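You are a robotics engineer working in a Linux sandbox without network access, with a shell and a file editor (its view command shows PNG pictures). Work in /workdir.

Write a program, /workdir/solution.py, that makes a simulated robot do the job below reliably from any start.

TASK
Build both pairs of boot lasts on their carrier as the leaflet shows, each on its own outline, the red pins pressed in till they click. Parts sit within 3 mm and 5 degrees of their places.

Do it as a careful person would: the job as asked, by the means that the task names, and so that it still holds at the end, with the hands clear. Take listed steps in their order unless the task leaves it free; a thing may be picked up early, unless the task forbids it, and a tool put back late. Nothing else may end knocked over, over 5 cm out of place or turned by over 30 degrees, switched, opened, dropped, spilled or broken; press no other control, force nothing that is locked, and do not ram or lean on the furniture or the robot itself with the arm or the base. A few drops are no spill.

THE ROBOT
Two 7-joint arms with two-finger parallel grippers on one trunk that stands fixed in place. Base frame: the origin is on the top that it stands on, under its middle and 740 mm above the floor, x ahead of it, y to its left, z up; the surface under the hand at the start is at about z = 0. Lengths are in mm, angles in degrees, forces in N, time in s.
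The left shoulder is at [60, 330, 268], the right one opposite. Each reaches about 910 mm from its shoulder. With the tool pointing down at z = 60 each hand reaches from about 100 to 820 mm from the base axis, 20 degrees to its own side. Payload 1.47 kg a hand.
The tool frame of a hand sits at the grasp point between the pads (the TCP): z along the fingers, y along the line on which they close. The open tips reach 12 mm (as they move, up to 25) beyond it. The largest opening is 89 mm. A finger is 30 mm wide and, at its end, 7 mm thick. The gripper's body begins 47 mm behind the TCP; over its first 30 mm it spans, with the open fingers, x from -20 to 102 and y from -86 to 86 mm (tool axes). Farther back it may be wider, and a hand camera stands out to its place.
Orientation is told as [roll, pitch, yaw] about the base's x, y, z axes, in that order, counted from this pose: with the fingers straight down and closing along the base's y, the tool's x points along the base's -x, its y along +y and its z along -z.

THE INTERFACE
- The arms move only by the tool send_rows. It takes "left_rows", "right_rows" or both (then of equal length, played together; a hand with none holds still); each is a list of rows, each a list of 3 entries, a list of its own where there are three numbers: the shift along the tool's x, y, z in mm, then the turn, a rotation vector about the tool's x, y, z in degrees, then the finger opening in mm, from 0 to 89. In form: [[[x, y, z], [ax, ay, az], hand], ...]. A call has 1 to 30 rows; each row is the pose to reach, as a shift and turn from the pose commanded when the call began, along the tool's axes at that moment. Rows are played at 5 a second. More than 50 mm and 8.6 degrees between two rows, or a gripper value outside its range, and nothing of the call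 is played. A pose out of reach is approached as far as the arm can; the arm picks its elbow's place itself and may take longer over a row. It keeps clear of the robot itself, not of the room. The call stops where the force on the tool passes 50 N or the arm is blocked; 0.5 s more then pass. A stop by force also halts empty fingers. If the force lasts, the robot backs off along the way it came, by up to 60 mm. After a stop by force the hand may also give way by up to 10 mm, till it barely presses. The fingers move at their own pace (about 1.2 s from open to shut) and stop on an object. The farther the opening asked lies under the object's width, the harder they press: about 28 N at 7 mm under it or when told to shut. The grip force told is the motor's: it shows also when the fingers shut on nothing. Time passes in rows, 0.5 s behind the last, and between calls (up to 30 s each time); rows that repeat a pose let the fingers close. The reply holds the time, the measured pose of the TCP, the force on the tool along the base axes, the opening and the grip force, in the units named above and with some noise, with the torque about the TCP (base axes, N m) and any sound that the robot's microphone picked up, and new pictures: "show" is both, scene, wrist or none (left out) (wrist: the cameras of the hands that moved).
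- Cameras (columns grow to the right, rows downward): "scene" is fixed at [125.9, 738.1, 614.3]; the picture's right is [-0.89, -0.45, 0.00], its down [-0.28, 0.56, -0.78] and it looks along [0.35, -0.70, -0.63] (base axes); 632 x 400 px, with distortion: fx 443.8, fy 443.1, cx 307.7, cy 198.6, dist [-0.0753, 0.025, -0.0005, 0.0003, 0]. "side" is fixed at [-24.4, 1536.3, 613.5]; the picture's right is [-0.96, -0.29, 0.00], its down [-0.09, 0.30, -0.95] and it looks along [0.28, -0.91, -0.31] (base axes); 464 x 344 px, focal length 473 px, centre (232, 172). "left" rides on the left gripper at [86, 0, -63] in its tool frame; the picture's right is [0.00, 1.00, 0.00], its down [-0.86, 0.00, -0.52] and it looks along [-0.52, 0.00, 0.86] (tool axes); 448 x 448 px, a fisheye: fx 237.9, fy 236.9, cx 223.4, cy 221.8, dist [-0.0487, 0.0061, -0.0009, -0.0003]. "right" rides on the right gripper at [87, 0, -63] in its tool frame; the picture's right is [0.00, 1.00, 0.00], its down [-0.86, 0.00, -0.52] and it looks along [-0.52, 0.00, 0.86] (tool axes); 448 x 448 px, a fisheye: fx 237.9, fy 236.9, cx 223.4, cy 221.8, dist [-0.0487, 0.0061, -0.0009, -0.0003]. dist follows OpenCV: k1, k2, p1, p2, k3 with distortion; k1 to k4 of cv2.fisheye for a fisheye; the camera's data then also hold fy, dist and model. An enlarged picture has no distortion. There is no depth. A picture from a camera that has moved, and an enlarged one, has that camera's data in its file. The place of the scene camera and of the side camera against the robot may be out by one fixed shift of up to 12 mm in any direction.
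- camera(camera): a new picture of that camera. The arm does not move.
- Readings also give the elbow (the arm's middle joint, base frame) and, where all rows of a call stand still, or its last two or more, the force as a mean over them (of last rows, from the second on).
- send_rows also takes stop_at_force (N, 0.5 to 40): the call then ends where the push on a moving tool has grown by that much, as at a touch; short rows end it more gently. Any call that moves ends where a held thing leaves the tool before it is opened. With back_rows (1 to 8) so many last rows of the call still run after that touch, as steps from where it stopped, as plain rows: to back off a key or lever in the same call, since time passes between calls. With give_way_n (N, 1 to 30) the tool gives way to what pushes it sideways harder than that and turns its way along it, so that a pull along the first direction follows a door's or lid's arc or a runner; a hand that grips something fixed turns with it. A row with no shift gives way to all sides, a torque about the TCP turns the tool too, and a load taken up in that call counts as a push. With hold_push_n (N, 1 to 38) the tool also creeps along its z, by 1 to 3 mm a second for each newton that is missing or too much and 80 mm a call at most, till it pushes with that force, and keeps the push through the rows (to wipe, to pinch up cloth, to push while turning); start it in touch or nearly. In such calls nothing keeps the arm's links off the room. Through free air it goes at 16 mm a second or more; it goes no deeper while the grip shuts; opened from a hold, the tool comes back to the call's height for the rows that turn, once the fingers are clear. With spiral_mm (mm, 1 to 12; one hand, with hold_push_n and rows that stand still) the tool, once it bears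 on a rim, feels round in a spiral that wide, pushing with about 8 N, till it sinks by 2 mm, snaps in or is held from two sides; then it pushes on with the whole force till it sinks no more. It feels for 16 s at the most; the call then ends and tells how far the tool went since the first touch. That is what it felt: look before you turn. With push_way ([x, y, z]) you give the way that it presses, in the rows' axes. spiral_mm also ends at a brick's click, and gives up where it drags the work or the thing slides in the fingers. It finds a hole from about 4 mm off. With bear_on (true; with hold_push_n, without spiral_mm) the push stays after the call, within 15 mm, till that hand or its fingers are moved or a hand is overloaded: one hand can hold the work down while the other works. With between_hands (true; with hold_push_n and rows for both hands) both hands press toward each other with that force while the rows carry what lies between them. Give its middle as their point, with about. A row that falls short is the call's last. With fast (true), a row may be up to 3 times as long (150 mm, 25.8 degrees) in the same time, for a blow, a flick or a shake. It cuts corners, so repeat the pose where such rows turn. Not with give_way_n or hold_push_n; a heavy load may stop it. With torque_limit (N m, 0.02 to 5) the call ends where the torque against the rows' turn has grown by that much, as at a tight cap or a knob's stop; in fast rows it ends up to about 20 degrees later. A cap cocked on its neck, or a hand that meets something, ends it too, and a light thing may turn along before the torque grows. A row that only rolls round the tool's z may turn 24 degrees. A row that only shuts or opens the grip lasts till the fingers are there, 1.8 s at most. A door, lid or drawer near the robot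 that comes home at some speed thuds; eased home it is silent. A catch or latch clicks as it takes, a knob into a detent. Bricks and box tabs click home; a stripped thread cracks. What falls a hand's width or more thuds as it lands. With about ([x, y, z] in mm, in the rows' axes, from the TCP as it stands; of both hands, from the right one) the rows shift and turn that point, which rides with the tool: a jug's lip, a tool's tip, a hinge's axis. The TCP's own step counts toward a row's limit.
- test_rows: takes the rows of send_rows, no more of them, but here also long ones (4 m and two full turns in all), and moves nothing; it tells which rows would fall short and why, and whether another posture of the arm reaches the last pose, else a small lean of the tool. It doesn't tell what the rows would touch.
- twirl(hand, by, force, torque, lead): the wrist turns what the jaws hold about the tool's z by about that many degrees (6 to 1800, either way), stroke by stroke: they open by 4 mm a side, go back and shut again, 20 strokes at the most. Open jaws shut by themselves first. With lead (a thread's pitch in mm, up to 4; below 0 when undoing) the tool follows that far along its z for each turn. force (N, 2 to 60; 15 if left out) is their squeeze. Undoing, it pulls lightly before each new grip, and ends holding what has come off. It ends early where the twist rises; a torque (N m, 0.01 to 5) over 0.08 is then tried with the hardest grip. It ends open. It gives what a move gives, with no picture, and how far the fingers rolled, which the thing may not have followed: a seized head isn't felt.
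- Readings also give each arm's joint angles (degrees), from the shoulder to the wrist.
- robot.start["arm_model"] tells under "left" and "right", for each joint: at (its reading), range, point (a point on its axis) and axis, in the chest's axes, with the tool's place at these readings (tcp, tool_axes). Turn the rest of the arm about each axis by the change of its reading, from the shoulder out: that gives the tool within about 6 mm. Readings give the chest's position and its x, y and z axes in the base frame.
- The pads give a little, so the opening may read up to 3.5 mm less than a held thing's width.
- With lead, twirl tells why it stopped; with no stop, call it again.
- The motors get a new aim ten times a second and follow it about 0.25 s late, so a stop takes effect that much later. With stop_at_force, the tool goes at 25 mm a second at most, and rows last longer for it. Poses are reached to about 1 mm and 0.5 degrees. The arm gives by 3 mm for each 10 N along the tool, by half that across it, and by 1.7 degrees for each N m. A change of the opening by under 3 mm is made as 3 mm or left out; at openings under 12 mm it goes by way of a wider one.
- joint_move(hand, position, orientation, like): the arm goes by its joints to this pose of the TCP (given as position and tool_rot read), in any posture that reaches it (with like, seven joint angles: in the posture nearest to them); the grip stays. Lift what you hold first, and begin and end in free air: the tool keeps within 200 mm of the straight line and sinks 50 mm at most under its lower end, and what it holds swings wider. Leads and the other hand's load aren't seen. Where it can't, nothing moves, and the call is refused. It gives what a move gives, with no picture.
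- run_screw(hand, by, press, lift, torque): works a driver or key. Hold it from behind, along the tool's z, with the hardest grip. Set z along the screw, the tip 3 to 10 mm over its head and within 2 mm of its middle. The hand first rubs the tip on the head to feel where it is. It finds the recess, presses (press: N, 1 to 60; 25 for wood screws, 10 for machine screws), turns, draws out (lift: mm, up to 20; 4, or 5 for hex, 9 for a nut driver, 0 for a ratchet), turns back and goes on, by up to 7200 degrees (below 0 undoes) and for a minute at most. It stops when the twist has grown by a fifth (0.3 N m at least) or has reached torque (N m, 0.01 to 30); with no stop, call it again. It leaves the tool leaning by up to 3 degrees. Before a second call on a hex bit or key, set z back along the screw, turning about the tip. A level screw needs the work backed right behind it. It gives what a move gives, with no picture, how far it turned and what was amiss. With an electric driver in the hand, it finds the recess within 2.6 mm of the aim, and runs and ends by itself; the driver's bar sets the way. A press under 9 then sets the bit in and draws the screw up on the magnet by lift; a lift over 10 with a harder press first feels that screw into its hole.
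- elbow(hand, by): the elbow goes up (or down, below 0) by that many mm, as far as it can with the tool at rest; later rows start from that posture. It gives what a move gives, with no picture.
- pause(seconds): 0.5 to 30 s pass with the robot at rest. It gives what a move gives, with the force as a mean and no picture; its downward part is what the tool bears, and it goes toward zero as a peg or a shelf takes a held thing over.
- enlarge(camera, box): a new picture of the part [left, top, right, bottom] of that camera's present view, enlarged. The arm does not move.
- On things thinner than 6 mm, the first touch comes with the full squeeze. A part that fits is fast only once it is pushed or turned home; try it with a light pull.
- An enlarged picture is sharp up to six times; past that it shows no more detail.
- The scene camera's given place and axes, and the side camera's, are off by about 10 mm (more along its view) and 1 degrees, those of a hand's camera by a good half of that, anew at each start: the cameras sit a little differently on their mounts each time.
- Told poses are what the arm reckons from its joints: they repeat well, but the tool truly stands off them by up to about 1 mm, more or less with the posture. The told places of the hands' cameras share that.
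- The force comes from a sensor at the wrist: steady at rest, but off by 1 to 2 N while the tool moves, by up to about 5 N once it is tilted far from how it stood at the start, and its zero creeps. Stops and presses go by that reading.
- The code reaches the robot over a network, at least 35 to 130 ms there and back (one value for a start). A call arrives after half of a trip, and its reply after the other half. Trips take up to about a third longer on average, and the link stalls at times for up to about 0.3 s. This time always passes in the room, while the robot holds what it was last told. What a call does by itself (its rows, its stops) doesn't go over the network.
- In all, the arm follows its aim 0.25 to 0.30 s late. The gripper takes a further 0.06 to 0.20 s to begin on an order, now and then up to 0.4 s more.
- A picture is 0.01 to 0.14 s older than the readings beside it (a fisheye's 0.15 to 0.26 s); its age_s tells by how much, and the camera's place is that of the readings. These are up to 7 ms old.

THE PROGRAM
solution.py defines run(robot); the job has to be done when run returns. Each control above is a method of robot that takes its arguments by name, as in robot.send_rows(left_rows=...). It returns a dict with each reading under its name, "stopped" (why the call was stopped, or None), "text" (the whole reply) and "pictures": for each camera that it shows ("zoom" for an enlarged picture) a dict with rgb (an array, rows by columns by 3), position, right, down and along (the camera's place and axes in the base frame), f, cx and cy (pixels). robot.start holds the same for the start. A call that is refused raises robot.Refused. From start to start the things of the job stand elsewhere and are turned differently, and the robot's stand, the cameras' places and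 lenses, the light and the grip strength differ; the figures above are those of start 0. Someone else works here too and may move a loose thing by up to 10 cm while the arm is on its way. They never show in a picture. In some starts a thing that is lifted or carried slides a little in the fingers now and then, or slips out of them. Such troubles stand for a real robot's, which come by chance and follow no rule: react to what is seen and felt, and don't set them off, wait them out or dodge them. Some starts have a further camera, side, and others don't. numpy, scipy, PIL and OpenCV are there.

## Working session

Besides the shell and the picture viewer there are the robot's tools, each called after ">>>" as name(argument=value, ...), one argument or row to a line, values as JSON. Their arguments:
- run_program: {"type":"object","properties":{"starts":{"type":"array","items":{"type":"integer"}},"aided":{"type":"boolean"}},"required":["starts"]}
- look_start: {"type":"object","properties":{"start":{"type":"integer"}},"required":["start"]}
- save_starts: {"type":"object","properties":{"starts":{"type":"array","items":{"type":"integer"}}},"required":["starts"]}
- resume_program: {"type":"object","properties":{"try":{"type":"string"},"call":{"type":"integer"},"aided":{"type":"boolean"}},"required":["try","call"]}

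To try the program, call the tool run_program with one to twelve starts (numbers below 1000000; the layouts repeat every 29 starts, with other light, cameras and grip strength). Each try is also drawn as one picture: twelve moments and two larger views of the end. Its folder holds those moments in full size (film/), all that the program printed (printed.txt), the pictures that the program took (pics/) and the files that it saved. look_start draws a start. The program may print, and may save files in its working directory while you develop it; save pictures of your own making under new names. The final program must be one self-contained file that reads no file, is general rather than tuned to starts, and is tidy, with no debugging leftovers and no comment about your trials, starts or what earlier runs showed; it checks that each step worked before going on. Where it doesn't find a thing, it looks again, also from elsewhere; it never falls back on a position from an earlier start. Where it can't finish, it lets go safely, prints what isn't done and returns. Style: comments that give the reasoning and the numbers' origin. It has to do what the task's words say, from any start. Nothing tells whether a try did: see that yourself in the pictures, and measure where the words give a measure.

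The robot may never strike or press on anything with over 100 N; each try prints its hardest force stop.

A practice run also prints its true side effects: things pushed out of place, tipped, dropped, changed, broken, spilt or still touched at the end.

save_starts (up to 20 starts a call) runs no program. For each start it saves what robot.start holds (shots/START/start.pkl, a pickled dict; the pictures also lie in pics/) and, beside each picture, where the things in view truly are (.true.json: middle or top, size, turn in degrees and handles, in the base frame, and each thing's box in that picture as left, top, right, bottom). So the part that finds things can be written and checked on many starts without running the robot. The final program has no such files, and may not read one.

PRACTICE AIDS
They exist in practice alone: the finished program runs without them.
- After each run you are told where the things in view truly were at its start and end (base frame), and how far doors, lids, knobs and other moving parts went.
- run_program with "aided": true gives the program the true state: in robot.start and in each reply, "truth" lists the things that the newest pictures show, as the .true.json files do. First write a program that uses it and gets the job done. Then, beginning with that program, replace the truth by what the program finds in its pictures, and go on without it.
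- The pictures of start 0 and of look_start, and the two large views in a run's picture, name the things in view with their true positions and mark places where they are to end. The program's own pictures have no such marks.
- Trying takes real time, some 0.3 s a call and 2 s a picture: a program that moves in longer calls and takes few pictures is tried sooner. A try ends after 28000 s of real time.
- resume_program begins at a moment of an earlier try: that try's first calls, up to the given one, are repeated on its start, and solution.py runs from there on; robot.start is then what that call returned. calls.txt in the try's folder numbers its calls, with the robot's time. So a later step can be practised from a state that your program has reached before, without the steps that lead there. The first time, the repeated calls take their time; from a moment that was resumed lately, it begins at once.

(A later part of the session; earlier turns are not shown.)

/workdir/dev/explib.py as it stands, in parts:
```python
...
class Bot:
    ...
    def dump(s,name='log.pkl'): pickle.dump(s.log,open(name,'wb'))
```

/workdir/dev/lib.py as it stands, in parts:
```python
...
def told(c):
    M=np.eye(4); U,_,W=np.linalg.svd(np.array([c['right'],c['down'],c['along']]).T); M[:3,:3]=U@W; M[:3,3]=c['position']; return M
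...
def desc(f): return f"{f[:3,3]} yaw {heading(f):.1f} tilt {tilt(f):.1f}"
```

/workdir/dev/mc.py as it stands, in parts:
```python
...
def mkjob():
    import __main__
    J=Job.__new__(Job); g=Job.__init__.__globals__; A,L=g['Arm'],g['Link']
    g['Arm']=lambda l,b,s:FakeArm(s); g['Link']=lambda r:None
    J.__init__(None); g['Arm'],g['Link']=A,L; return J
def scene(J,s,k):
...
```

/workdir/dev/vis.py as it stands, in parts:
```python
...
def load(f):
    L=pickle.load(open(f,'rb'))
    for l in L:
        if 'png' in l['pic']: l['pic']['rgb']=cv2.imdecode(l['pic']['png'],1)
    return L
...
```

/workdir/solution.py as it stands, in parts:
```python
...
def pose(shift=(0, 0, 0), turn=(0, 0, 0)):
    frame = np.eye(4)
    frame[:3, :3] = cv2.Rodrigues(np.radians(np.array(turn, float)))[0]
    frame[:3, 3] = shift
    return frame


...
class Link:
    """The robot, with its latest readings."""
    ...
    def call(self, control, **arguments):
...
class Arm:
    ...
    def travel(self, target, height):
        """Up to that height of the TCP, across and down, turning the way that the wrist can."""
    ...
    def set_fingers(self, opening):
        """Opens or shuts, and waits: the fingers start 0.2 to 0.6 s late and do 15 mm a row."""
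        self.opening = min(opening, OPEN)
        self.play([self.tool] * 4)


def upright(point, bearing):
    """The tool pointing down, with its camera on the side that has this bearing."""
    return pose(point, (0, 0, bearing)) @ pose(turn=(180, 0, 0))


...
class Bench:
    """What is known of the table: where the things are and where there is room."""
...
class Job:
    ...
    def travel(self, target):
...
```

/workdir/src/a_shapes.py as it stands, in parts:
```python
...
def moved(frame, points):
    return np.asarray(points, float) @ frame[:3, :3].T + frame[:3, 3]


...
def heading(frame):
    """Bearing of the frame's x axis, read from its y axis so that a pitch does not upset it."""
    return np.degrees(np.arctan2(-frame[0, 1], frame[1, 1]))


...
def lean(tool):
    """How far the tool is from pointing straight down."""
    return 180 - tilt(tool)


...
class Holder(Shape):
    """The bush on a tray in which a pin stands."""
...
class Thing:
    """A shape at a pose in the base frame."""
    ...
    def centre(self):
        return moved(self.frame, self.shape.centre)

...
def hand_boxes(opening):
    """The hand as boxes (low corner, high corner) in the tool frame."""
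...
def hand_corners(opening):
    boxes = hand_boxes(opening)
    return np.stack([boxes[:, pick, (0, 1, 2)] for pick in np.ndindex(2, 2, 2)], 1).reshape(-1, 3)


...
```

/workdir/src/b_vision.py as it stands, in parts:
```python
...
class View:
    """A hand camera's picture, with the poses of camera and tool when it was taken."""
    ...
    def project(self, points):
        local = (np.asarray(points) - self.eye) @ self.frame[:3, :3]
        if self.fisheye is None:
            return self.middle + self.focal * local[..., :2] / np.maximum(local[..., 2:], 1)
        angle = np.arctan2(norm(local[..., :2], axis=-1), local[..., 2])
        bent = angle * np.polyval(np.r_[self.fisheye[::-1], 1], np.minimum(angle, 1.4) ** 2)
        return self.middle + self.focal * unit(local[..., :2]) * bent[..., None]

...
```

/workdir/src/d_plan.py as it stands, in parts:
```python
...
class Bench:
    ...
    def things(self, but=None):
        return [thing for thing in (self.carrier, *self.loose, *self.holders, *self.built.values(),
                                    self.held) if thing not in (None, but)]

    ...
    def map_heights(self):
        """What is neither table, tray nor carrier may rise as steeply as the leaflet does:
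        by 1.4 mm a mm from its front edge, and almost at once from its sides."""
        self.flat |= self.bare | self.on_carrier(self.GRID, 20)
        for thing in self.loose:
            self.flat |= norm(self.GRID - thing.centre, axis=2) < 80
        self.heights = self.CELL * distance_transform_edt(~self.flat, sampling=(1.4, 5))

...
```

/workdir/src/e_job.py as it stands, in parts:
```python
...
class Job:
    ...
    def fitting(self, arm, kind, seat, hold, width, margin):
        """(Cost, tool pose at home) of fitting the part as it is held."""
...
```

View /tmp/m.png

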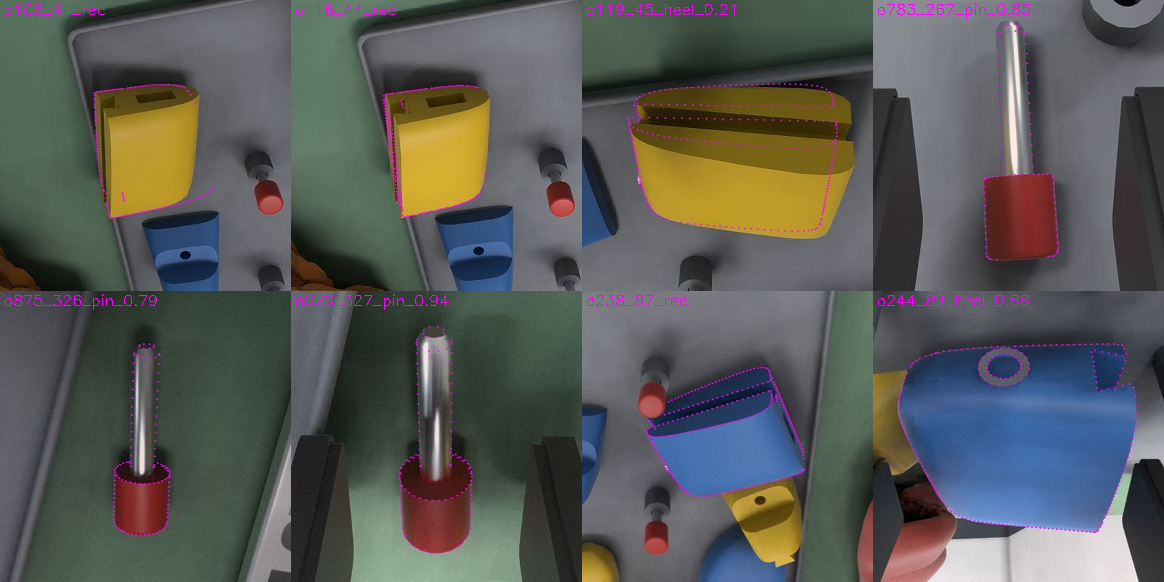

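```bash
cd /workdir/dev && cat > /tmp/q.py <<'EOF'
import sys; sys.path.insert(0,'/workdir/dev')
from mc import *
def state(d,n):
    f=max((int(re.findall(r's(\d+).pkl',f)[0]),f) for f in glob.glob(d+'/s[0-9]*.pkl') if int(re.findall(r's(\d+).pkl',f)[0])<=n)[1]
    return pickle.load(open(f,'rb'))
def job(d):
    self=mkjob(); B=self.bench; S={s.name:s for s in self.parts.values()}
    self.arm=self.arms[d['arm']]; B.carrier.frame=d['car']; B.loose=[Thing(S[n],f) for n,f in d['loose']]; B.holders=[Thing(Holder(),f) for f in d['hold']]
    B.built={k:Thing(S[n],f) for k,(n,f) in d['built'].items()}; B.bare,B.flat,B.wall=d['bare'],d['flat'],d['wall']; B.map_heights(); return self
if __name__=='__main__':
  for s,n,a in((2,878,1),(2,886,1),(2,931,1),(2,939,1),(2,947,1),(3,613,0),(3,621,0),(3,654,0),(5,244,1)):
    d=f'/workdir/runs/039_start{s}'; fs=glob.glob(f'{d}/pics/{n:03d}_*.json')
    if not fs: print(s,n,'none'); continue
    c=json.load(open(fs[0])); S=state(d,n+1); t=told(c)@inv(S['mounts'][S['arm']]); print(s,n,S['arm'],desc(t),[(nm,moved(f,(0,0,39.5))) for nm,f in S['loose'] if nm=='red pin'])
EOF
python3 /tmp/q.py; cd ..; L(){ awk -v a=$2 -v b=$3 '$1>=a && $1<=b' runs/039_start$1/log.txt | grep -v "spot red 0.*None\|   J \|fit carrier\|=====" | cut -c1-${4:-170}; echo; }; L 2 920 948; L 3 605 631;  L 2 1020 1039
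```

```text
2 878 none
2 886 none
2 931 0 [ 393.68 -194.57  278.58] yaw 67.3 tilt 179.5 [('red pin', array([384.85,   8.19,   5.38]))]
2 939 none
2 947 none
3 613 none
3 621 none
3 654 none
5 244 none
924 1761.0 spot red 0 [385.5  -7.7  35. ] ('red pin', 1.0) [423.3  21.2   5.7]r[ 32.8 -89.9 -14. ]
925 1761.0 grasp 77.91 left [423.3  21.2   5.7]r[ 32.8 -89.9 -14. ] tool [393.5  11.1  26.2]r[180.    0.1  18.8] hold [31.5 -0.  20.5]r[-180.   90.    0.] 13.95
928 1767.5    fit red pin 0.91 [-0.2 -0.1  1. ]r[ 0.5 -0.5  0.1]
929 1773.8    STOP stopped in row 26 (left hand): the force on the tool changed by as much as was asked; the 
931 1774.8    fit red pin 0.88 [0.3 0.5 0.1]r[-0.  -0.2  0. ]
932 1776.6 SETBACK build the fingers did not get round the part
932 1776.6 grasp 78.64 left [422.1  21.2   5.8]r[-168.2  -89.4 -172.5] tool [395.   11.8  27. ]r[-180.     0.6 -160.7] hold [-28.5   0.   21.5]r[-0. 90.  0.] 13.95
936 1785.2    fit red pin 0.93 [-1.5  0.  -1.8]r[0.1 1.7 0.1]
937 1791.1    STOP stopped in row 25 (left hand): the force on the tool changed by as much as was asked; the 
939 1792.1    fit red pin 0.96 [ 1.7 -0.  -0.3]r[-0.2 -1.4  0.3]
940 1793.9 SETBACK build the fingers did not get round the part
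940 1793.9 grasp 80.91 left [424.2  21.9   6. ]r[-122.9  -89.5  142.1] tool [394.3  11.6  26.4]r[180.   -0.2  19.2] hold [31.5 -0.  20.5]r[-180.   90.    0.] 13.95
944 1802.9    fit red pin 0.89 [-1.3 -0.   2.5]r[0.9 0.2 0.1]
945 1808.9    STOP stopped in row 26 (left hand): the force on the tool changed by as much as was asked; the 
947 1809.9    fit red pin 0.91 [ 1.4 -0.7 -0.8]r[-0.8 -0.6  0.1]
948 1811.7 SETBACK build the fingers did not get round the part
948 1811.7 grasp 81.22 left [422.8  20.7   6.2]r[-164.   -89.3 -176.7] tool [392.8  10.2  26.3]r[-180.     0.7 -160.7] hold [-31.5   0.   20.5]r[-0. 90.  0.] 13.95

607 1098.6    fit red pin 0.99 [ 0.4 -0.   1.4]r[-0.4 -0.9  0. ]
607 1098.6 seated 0.99 [ 0.4 -0.   1.4]r[-0.4 -0.9  0. ] 1
607 1098.6 grasp 74.53 left [369.3 205.5   9.8]r[ -55.9  -89.2 -153.3] tool [399.1 188.9  31.4]r[180.   -7.1 150.8] hold [31.2 -0.  25.7]r[-180.    82.5    0. ] 13.95
610 1106.2    fit red pin 0.96 [ 0.6 -0.8 -1.1]r[-0.5 -0.8  0. ]
611 1112.0    STOP stopped in row 26 (left hand): the force on the tool changed by as much as was asked; the 
613 1113.0    fit red pin 0.90 [ 1.6  0.4 -0.2]r[-0.3 -0.6  0.2]
614 1114.6 SETBACK build the fingers did not get round the part
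614 1114.6 grasp 74.72 left [368.4 206.5  12. ]r[-169.7  -89.   -40.2] tool [407.5 184.   32.6]r[180.   -6.6 -29.9] hold [-47.2  -0.   15.3]r[ 0.  82.5  0. ] 13.79
618 1123.9    fit red pin 0.94 [-3.2 -1.6 -1.1]r[0.5 2.3 0. ]
619 1129.7    STOP stopped in row 25 (left hand): the force on the tool changed by as much as was asked; the 
621 1130.7    fit red pin 0.94 [ 2.1 -0.8  0.7]r[-0.1 -1.7  0.2]
622 1132.4 SETBACK build the fingers did not get round the part
622 1132.4 grasp 76.94 left [369.2 208.9  10.9]r[-149.6  -89.5  -59.9] tool [405.4 188.4  34.6]r[180.   22.1 150.5] hold [47.5 -0.   6.4]r[  0.   67.5 180. ] 13.79
626 1143.1    fit red pin 0.67 [-0.3  0.5  1.1]r[-3.   1.5 -0.1]
628 1149.2    fit red pin 0.97 [ 1.7  1.9 -1. ]r[ 2.9 -1.9  0.1]
629 1155.5 gripped 13.79 18.80
631 1158.9 SETBACK build the fingers did not close on the part

1030 1996.3 grasp 75.83 left [147.4  13.5   4.5]r[-37.  -89.3  11.2] tool [122.   25.8  26.3]r[180.    0.6 -25.9] hold [28.5 -0.  21.5]r[-180.   90.    0.] 13.95
1034 2002.4    fit red pin 0.89 [ 0.8 -1.1 -0.9]r[-2.3 -1.1  0.1]
1036 2009.1    fit red pin 0.99 [ 2.1 -0.1 -0.8]r[-0.2 -0.7  0. ]
1037 2011.2 gripped 13.95 13.60
1039 2015.5    fit red pin 0.95 [-0.6 -0.7  0.2]r[0.  0.4 0.1]
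1039 2015.5 hold [ 29.5  -0.4 -19.6]r[-173.2  -89.6  172.9] 13.60 0.95
1039 2015.5 lay 25.20 [576.7 290.2  27.8]r[-179.9    7.8    0.2] part [603.3 290.    4.4]r[  0.  -82.5  -0. ]
```

```bash
cd /workdir/dev && cat > /tmp/q2.py <<'EOF'
import sys; sys.path.insert(0,'/tmp')
from q import *
def P(p,r): 
    f=np.eye(4); f[:3,:3]=Rotation.from_euler('xyz',r,degrees=True).as_matrix(); f[:3,3]=p; return f
if __name__=='__main__':
 for s,n,p,r,w in((2,879,(394.7,10.1,26.9),(180,0,15.5),14),(2,887,(393.8,10.9,26.8),(180,.7,-164.6),14),(2,932,(393.5,11.1,26.2),(180,0,18.8),14),(3,614,(399.1,188.9,31.4),(180,-7.1,150.8),14),(3,622,(407.5,184,32.6),(180,-6.6,-29.9),14),(5,245,(425.3,-363.3,40.5),(175.5,29.3,112.7),60)):
    J=job(state(f'/workdir/runs/039_start{s}',n)); t=P(p,r)
    for op in (w+8,w+18):
        out=[]
        for th in J.bench.things():
            L=moved(inv(t),th.cloud)
            D=[norm(np.maximum(np.maximum(lo-L,L-hi),0),axis=1) for lo,hi in hand_boxes(op)]
            i,j=np.unravel_index(np.argmin(D),np.shape(D))
            if D[i][j]<25: out.append((th.shape.kind,int(i),round(float(D[i][j]),1),L[j].round()))
        print(s,n,op,out)
EOF
python3 /tmp/q2.py
```

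```text
2 879 22 [('carrier', 1, 6.4, array([-11.,  31.,  15.])), ('pin', 5, 3.1, array([-1., -8., 20.])), ('heel piece', 4, 6.6, array([-11.,  70., -38.]))]
2 879 32 [('carrier', 1, 1.5, array([-6., 32., 15.])), ('pin', 5, 8.1, array([-1., -8., 20.])), ('heel piece', 4, 4.5, array([-11.,  70., -38.]))]
2 887 22 [('carrier', 6, 7.1, array([ 10., -32.,  15.])), ('pin', 5, 3.1, array([-0., -8., 21.])), ('heel piece', 9, 6.0, array([ 12., -68., -39.]))]
2 887 32 [('carrier', 6, 2.5, array([  5., -33.,  15.])), ('pin', 5, 8.1, array([-0., -8., 21.])), ('heel piece', 9, 3.4, array([ 10., -71., -38.]))]
2 932 22 [('carrier', 1, 7.2, array([-11.,  31.,  14.])), ('pin', 5, 3.9, array([-2., -7., 20.])), ('heel piece', 4, 9.1, array([-14.,  70., -38.]))]
2 932 32 [('carrier', 1, 2.5, array([-7., 33., 14.])), ('pin', 5, 8.9, array([-2., -7., 20.])), ('heel piece', 4, 7.3, array([-14.,  70., -38.]))]
3 614 22 [('carrier', 6, 15.2, array([-14., -39.,  18.])), ('pin', 5, 3.9, array([-13.,  -7.,  18.])), ('heel piece', 9, 5.4, array([-10., -69., -37.])), ('instep block', 10, 8.6, array([-30., -59., -46.]))]
3 614 32 [('carrier', 6, 10.7, array([-14., -39.,  18.])), ('pin', 5, 8.9, array([-13.,  -7.,  18.])), ('heel piece', 9, 1.5, array([ -8., -71., -43.])), ('instep block', 10, 8.6, array([-30., -59., -46.]))]
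3 622 22 [('carrier', 1, 10.6, array([13., 33., 22.])), ('pin', 5, 1.3, array([ -3., -10.,  23.])), ('heel piece', 4, 6.4, array([  9.,  71., -40.])), ('instep block', 10, 11.8, array([ 32.,  60., -42.]))]
3 622 32 [('carrier', 1, 6.8, array([ 9., 35., 22.])), ('pin', 5, 6.3, array([ -3., -10.,  23.])), ('heel piece', 4, 2.1, array([  9.,  71., -40.])), ('forepart', 2, 24.4, array([26., 55., -8.])), ('instep block', 10, 11.8, array([ 32.,  60., -42.]))]
5 245 68 [('instep block', 13, 4.7, array([ 89.,  18., -58.])), ('pin', 10, 21.3, array([ 42., -29., -39.])), ('pin', 2, 1.5, array([ 15.,  51., -18.])), ('heel piece', 5, 3.6, array([  5., -30.,  14.])), ('holder', 0, 14.0, array([27., 48.,  6.]))]
5 245 78 [('instep block', 13, 4.7, array([ 89.,  18., -58.])), ('pin', 10, 21.3, array([ 42., -29., -39.])), ('pin', 2, 3.9, array([ 16.,  52., -18.])), ('heel piece', 5, 8.6, array([  5., -30.,  14.])), ('holder', 0, 11.1, array([25., 51.,  8.]))]
```

```bash
cd /workdir && cat runs/03[78]_*/log.txt | python3 -c "
import sys,re,collections,numpy as np
D=collections.defaultdict(list)
for l in sys.stdin:
    if '=====' in l: task=re.findall(r'\((.*)\)',l)[0]
    n=[float(x) for x in re.findall(r'-?\d+\.?\d*',l)]
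    if re.match(r' *\d+ +[\d.]+ hold',l): hold=(round(abs(n[2])/7)*7,round(-n[4]/3.5)*3.5)
    if ' sunk ' in l and 'heel' in task: D[task,hold].append((n[4]))
for k in sorted(D): print(k,D[k])"; ls runs/039_start2/pics | sed -n '1,3p'; ls runs/039_start2/film runs/039_start3/film
```

```text
("'heel piece', 0", (21, 35.0)) [0.5]
("'heel piece', 0", (21, 38.5)) [0.8, 0.0, 0.1, 0.0, -0.1, 0.2, 0.3, 0.1, 0.2, -0.1, -0.4, 0.4, 0.1, -0.4, 0.0]
("'heel piece', 1", (21, 38.5)) [-0.1, -0.2, 0.2, 0.5, 0.2, 0.1, 0.0, 0.1, -0.2, 0.3, 0.1, 0.3, 0.2, 0.3]
("'heel piece', 1", (21, 45.5)) [0.4]
("'heel piece', 1", (28, 35.0)) [-0.1]
("'heel piece', 2", (21, 38.5)) [0.3, -0.2, 0.2, 0.3, 0.3, 0.2, 0.3, 0.2, 0.4, 0.0, 0.4, 0.5, 0.3, 0.1, 2.7, 0.5]
("'heel piece', 3", (21, 35.0)) [-0.0]
("'heel piece', 3", (21, 38.5)) [0.1, 0.2, -0.0, -0.2, -0.4, 0.6, 0.6, -0.1, 0.2, -0.1, 0.1, 0.4, 0.4, 0.1, 0.1]
000_left.json
000_left.png
000_right.json
runs/039_start2/film:
00_0s.png
01_57s.png
02_114s.png
03_238s.png
04_389s.png
05_601s.png
06_829s.png
07_1034s.png
08_1277s.png
09_1757s.png
10_2170s.png
11_2620s.png

runs/039_start3/film:
00_0s.png
01_82s.png
02_136s.png
03_284s.png
04_447s.png
05_768s.png
06_955s.png
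07_1313s.png
08_1618s.png
09_2219s.png
10_2603s.png
11_2901s.png
```

```bash
cd /workdir && cat src/*.py > solution.py && cat >> solution.py <<'EOF'

def run(robot):
    import pickle
    link=Link(robot); b=Bench(); arm=Arm(link,b,'left'); out=[]
    pic=link.call('camera',camera='scene')['pictures']['scene']
    eye=np.array(pic['position']); p=np.array([380,330,380.]); d=eye-p; bear=np.degrees(np.arctan2(d[1],d[0]))
    arm.travel(upright(p,bear+180)@pose(turn=(0,15,0)),300)
    for op in (0,22,32,42,60,89):
        arm.set_fingers(op); arm.set_fingers(op)
        c=moved(arm.tool,(0,0,-40))-eye; u=pic['cx']+pic['f']*(c@pic['right'])/(c@pic['along']); v=pic['cy']+pic['f']*(c@pic['down'])/(c@pic['along'])
        z=link.call('enlarge',camera='scene',box=[int(u-90),max(int(v-65),0),int(u+90),int(v+65)])['pictures']['zoom']
        out.append((z,arm.tool,arm.width))
    pickle.dump(out,open('hand.pkl','wb'))
EOF
```

```text
(no output)
```

>>> resume_program(
  try="039_start1",
  call=1,
)

```text
start 1: the program ran to its end; ended at 31 s after 22 calls; force stops 0; side effects: none; picture: runs/040_start1/film.png
truly, at the start (base frame, mm): last carrier middle [406.0, -1.0, 14.0], turned -79.0 degrees; yellow heel piece middle [443.0, 336.0, 42.0], turned 14.0 degrees; yellow left forepart middle [306.0, -269.0, 25.0], turned 12.0 degrees; yellow instep block middle [362.0, 216.0, 27.0], turned 14.0 degrees; yellow heel piece middle [530.0, -230.0, 42.0], turned 7.0 degrees; yellow right forepart middle [219.0, 298.0, 25.0], turned 9.0 degrees; yellow instep block middle [448.0, -352.0, 27.0], turned 7.0 degrees; blue heel piece middle [459.0, 233.0, 42.0], turned 12.0 degrees; blue left forepart middle [332.0, -373.0, 26.0], turned 10.0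 degrees; blue instep block middle [343.0, 320.0, 27.0], turned 12.0 degrees; blue heel piece middle [544.0, -334.0, 42.0], turned 6.0 degrees; blue right forepart middle [245.0, 196.0, 26.0], turned 8.0 degrees; blue instep block middle [431.0, -247.0, 27.0], turned 6.0 degrees; red lock pin middle [312.0, 261.0, 28.0], turned 101.0 degrees; red lock pin middle [401.0, 277.0, 28.0], turned 101.0 degrees; red lock pin middle [399.0, -307.0, 28.0], turned 99.0 degrees
truly, at the end (base frame, mm): last carrier middle [406.0, -1.0, 14.0], turned -79.0 degrees; yellow heel piece middle [443.0, 336.0, 42.0], turned 14.0 degrees; yellow left forepart middle [306.0, -269.0, 25.0], turned 12.0 degrees; yellow instep block middle [362.0, 216.0, 27.0], turned 14.0 degrees; yellow heel piece middle [530.0, -230.0, 42.0], turned 7.0 degrees; yellow right forepart middle [219.0, 298.0, 25.0], turned 9.0 degrees; yellow instep block middle [448.0, -352.0, 27.0], turned 7.0 degrees; blue heel piece middle [459.0, 233.0, 42.0], turned 12.0 degrees; blue left forepart middle [332.0, -373.0, 26.0], turned 10.0 degrees; blue instep block middle [343.0, 320.0, 27.0], turned 12.0 degrees; blue heel piece middle [544.0, -334.0, 42.0], turned 6.0 degrees; blue right forepart middle [245.0, 196.0, 26.0], turned 8.0 degrees; blue instep block middle [431.0, -247.0, 27.0], turned 6.0 degrees; red lock pin middle [312.0, 261.0, 28.0], turned 101.0 degrees; red lock pin middle [401.0, 277.0, 28.0], turned 101.0 degrees; red lock pin middle [399.0, -307.0, 28.0], turned 99.0 degrees
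```

```bash
cd /workdir/dev && cat > /tmp/h.py <<'EOF'
import sys; sys.path.insert(0,'/workdir/dev')
from lib import *
ims=[]; off=np.array([float(a) for a in sys.argv[1:3]] or [0,0])
for z,tool,w in pickle.load(open('/workdir/runs/040_start1/hand.pkl','rb')):
    v=View(z,np.eye(4),told(z),w); im=(255*(v.rgb/255.)**.6).astype(np.uint8)
    for b in hand_corners(w).reshape(-1,8,3)[:11]:
        u=v.project(moved(tool,b))+off; cv2.polylines(im,[cv2.convexHull(u.round().astype(np.int32))],True,(255,0,255),1)
    cv2.putText(im,str(w),(5,20),0,.7,(255,0,0),2); ims.append(cv2.resize(im,(620,448)))
cv2.imwrite('/tmp/m.png',np.vstack([np.hstack([ims[0],ims[2]]),np.hstack([ims[3],ims[5]])])[:,:,::-1]); print(v.rgb.shape)
EOF
python3 /tmp/h.py
```

```text
(396, 632, 3)
```

View /tmp/m.png

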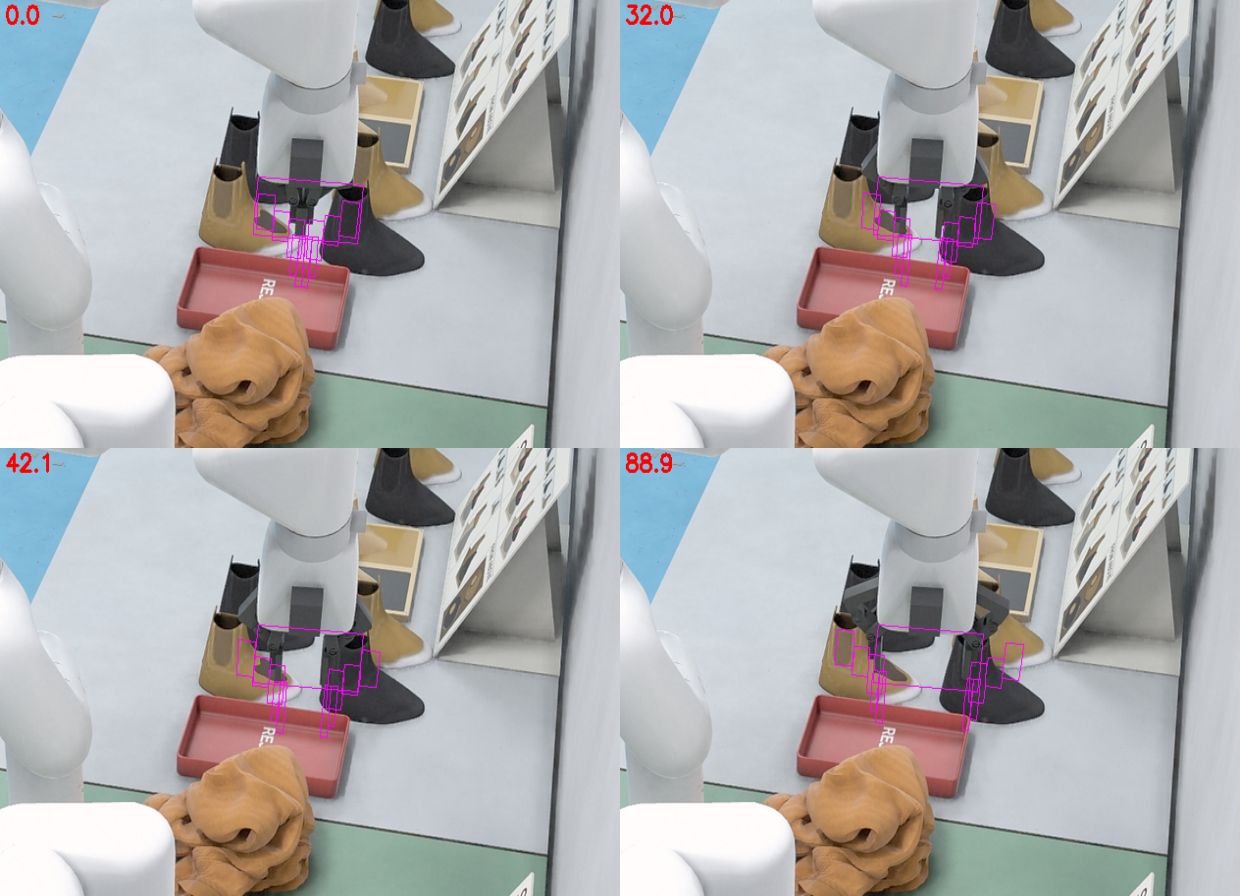

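```bash
cd /workdir/dev && cat > /tmp/h.py <<'EOF'
import sys; sys.path.insert(0,'/workdir/dev')
from lib import *
ims=[]; off=np.array([-1,-46])
for z,tool,w in pickle.load(open('/workdir/runs/040_start1/hand.pkl','rb')):
    v=View(z,np.eye(4),told(z),w); im=cv2.resize((255*(v.rgb/255.)**.5).astype(np.uint8)[100:220,220:405],None,fx=3,fy=3,interpolation=cv2.INTER_CUBIC)
    for b in hand_corners(w).reshape(-1,8,3)[:10]:
        u=(v.project(moved(tool,b))+off-(220,100))*3; cv2.polylines(im,[cv2.convexHull(u.round().astype(np.int32))],True,(255,0,255),1)
    cv2.putText(im,str(w),(5,20),0,.7,(255,0,0),2); ims.append(im)
cv2.imwrite('/tmp/m.png',np.vstack([np.hstack([ims[0],ims[2]]),np.hstack([ims[3],ims[5]])])[:,:,::-1])
EOF
python3 /tmp/h.py
```

```text
(no output)
```

View /tmp/m.png

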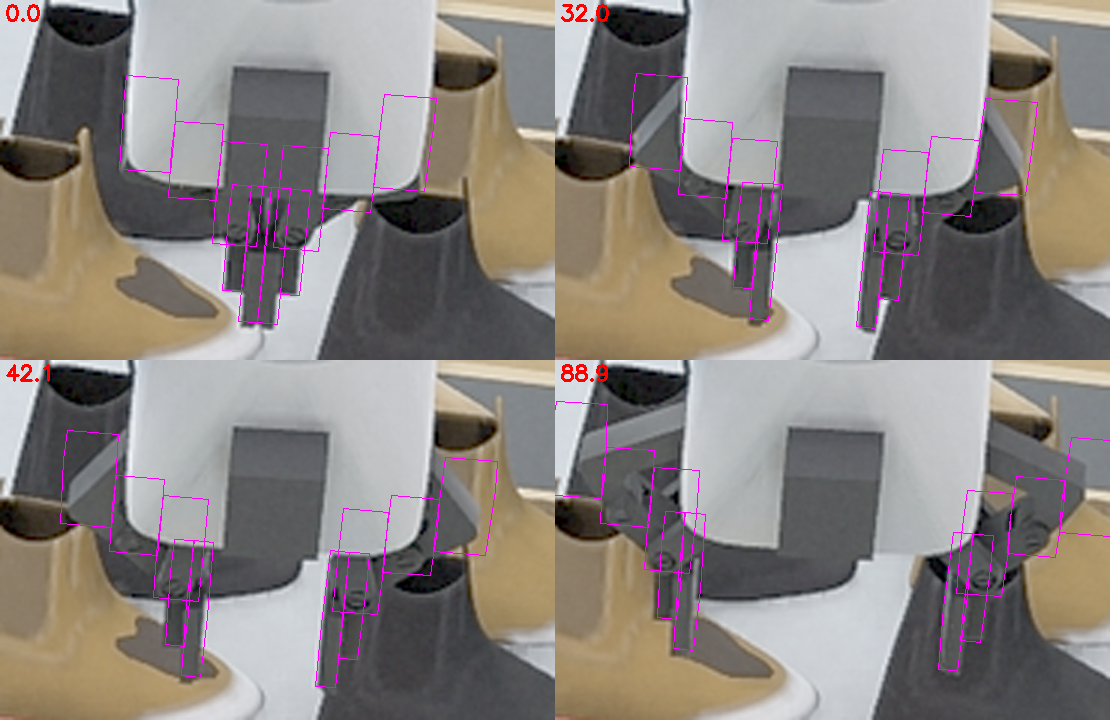

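```bash
cd /workdir/dev && cat > /tmp/q3.py <<'EOF'
import sys; sys.path.insert(0,'/tmp')
from q2 import *
import mc
J=mkjob(); mc.rng=np.random.default_rng(0)
for s in range(29):
    task,part=scene(J,s,15); G=[g for g in J.grasps[part.shape] if abs(lean(inv(g.hold))-45)<1][:10]
    o=[]
    for seat in range(4):
        J.bench.built.pop(('pin',seat),None)
    for seat in range(4):
        o.append([round(min(J.fitting(a,'pin',seat,g.hold,g.width,2)[0] for g in G if np.sign(inv(g.hold)[2,0])==sg),0) for a in J.arms for sg in (1,-1)])
    print(s,J.bench.carrier.centre[:2].round(),round(heading(J.bench.carrier.frame)),np.array(o).tolist())
    if s>9: break
EOF
python3 /tmp/q3.py
```

```text
0 [395.  71.] 160 [[4.0, 4.0, 4.0, 4.0], [4.0, 4.0, 4.0, 4.0], [4.0, 4.0, 5.0, 5.0], [4.0, 4.0, 5.0, 5.0]]
1 [406.  -1.] -79 [[4.0, 4.0, 5.0, 5.0], [5.0, 5.0, 5.0, 5.0], [5.0, 5.0, 5.0, 5.0], [5.0, 5.0, 5.0, 5.0]]
2 [ 278. -139.] -174 [[4.0, 4.0, 4.0, 4.0], [5.0, 5.0, 5.0, 5.0], [5.0, 5.0, 5.0, 5.0], [5.0, 5.0, 5.0, 5.0]]
3 [400. -17.] -97 [[5.0, 5.0, 5.0, 5.0], [5.0, 5.0, 5.0, 5.0], [5.0, 5.0, 5.0, 5.0], [5.0, 5.0, 4.0, 4.0]]
4 [351. -52.] 18 [[5.0, 5.0, 5.0, 5.0], [5.0, 5.0, 4.0, 4.0], [4.0, 4.0, 4.0, 4.0], [4.0, 4.0, 4.0, 4.0]]
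5 [395. -18.] -83 [[4.0, 4.0, 5.0, 5.0], [5.0, 5.0, 5.0, 5.0], [5.0, 5.0, 5.0, 5.0], [5.0, 5.0, 5.0, 5.0]]
6 [372. -37.] -90 [[4.0, 4.0, 5.0, 5.0], [5.0, 5.0, 5.0, 5.0], [5.0, 5.0, 5.0, 5.0], [5.0, 5.0, 4.0, 4.0]]
7 [ 364. -217.] -104 [[5.0, 5.0, 4.0, 4.0], [5.0, 5.0, 4.0, 4.0], [5.0, 5.0, 4.0, 4.0], [6.0, 6.0, 4.0, 4.0]]
8 [317. -29.] 11 [[5.0, 5.0, 5.0, 5.0], [5.0, 5.0, 5.0, 5.0], [5.0, 5.0, 4.0, 4.0], [4.0, 4.0, 4.0, 4.0]]
9 [416.  34.] -80 [[4.0, 4.0, 5.0, 5.0], [5.0, 5.0, 5.0, 5.0], [5.0, 5.0, 5.0, 5.0], [5.0, 5.0, 5.0, 5.0]]
10 [386.  26.] -92 [[4.0, 4.0, 5.0, 5.0], [5.0, 5.0, 5.0, 5.0], [5.0, 5.0, 5.0, 5.0], [5.0, 5.0, 4.0, 4.0]]
```

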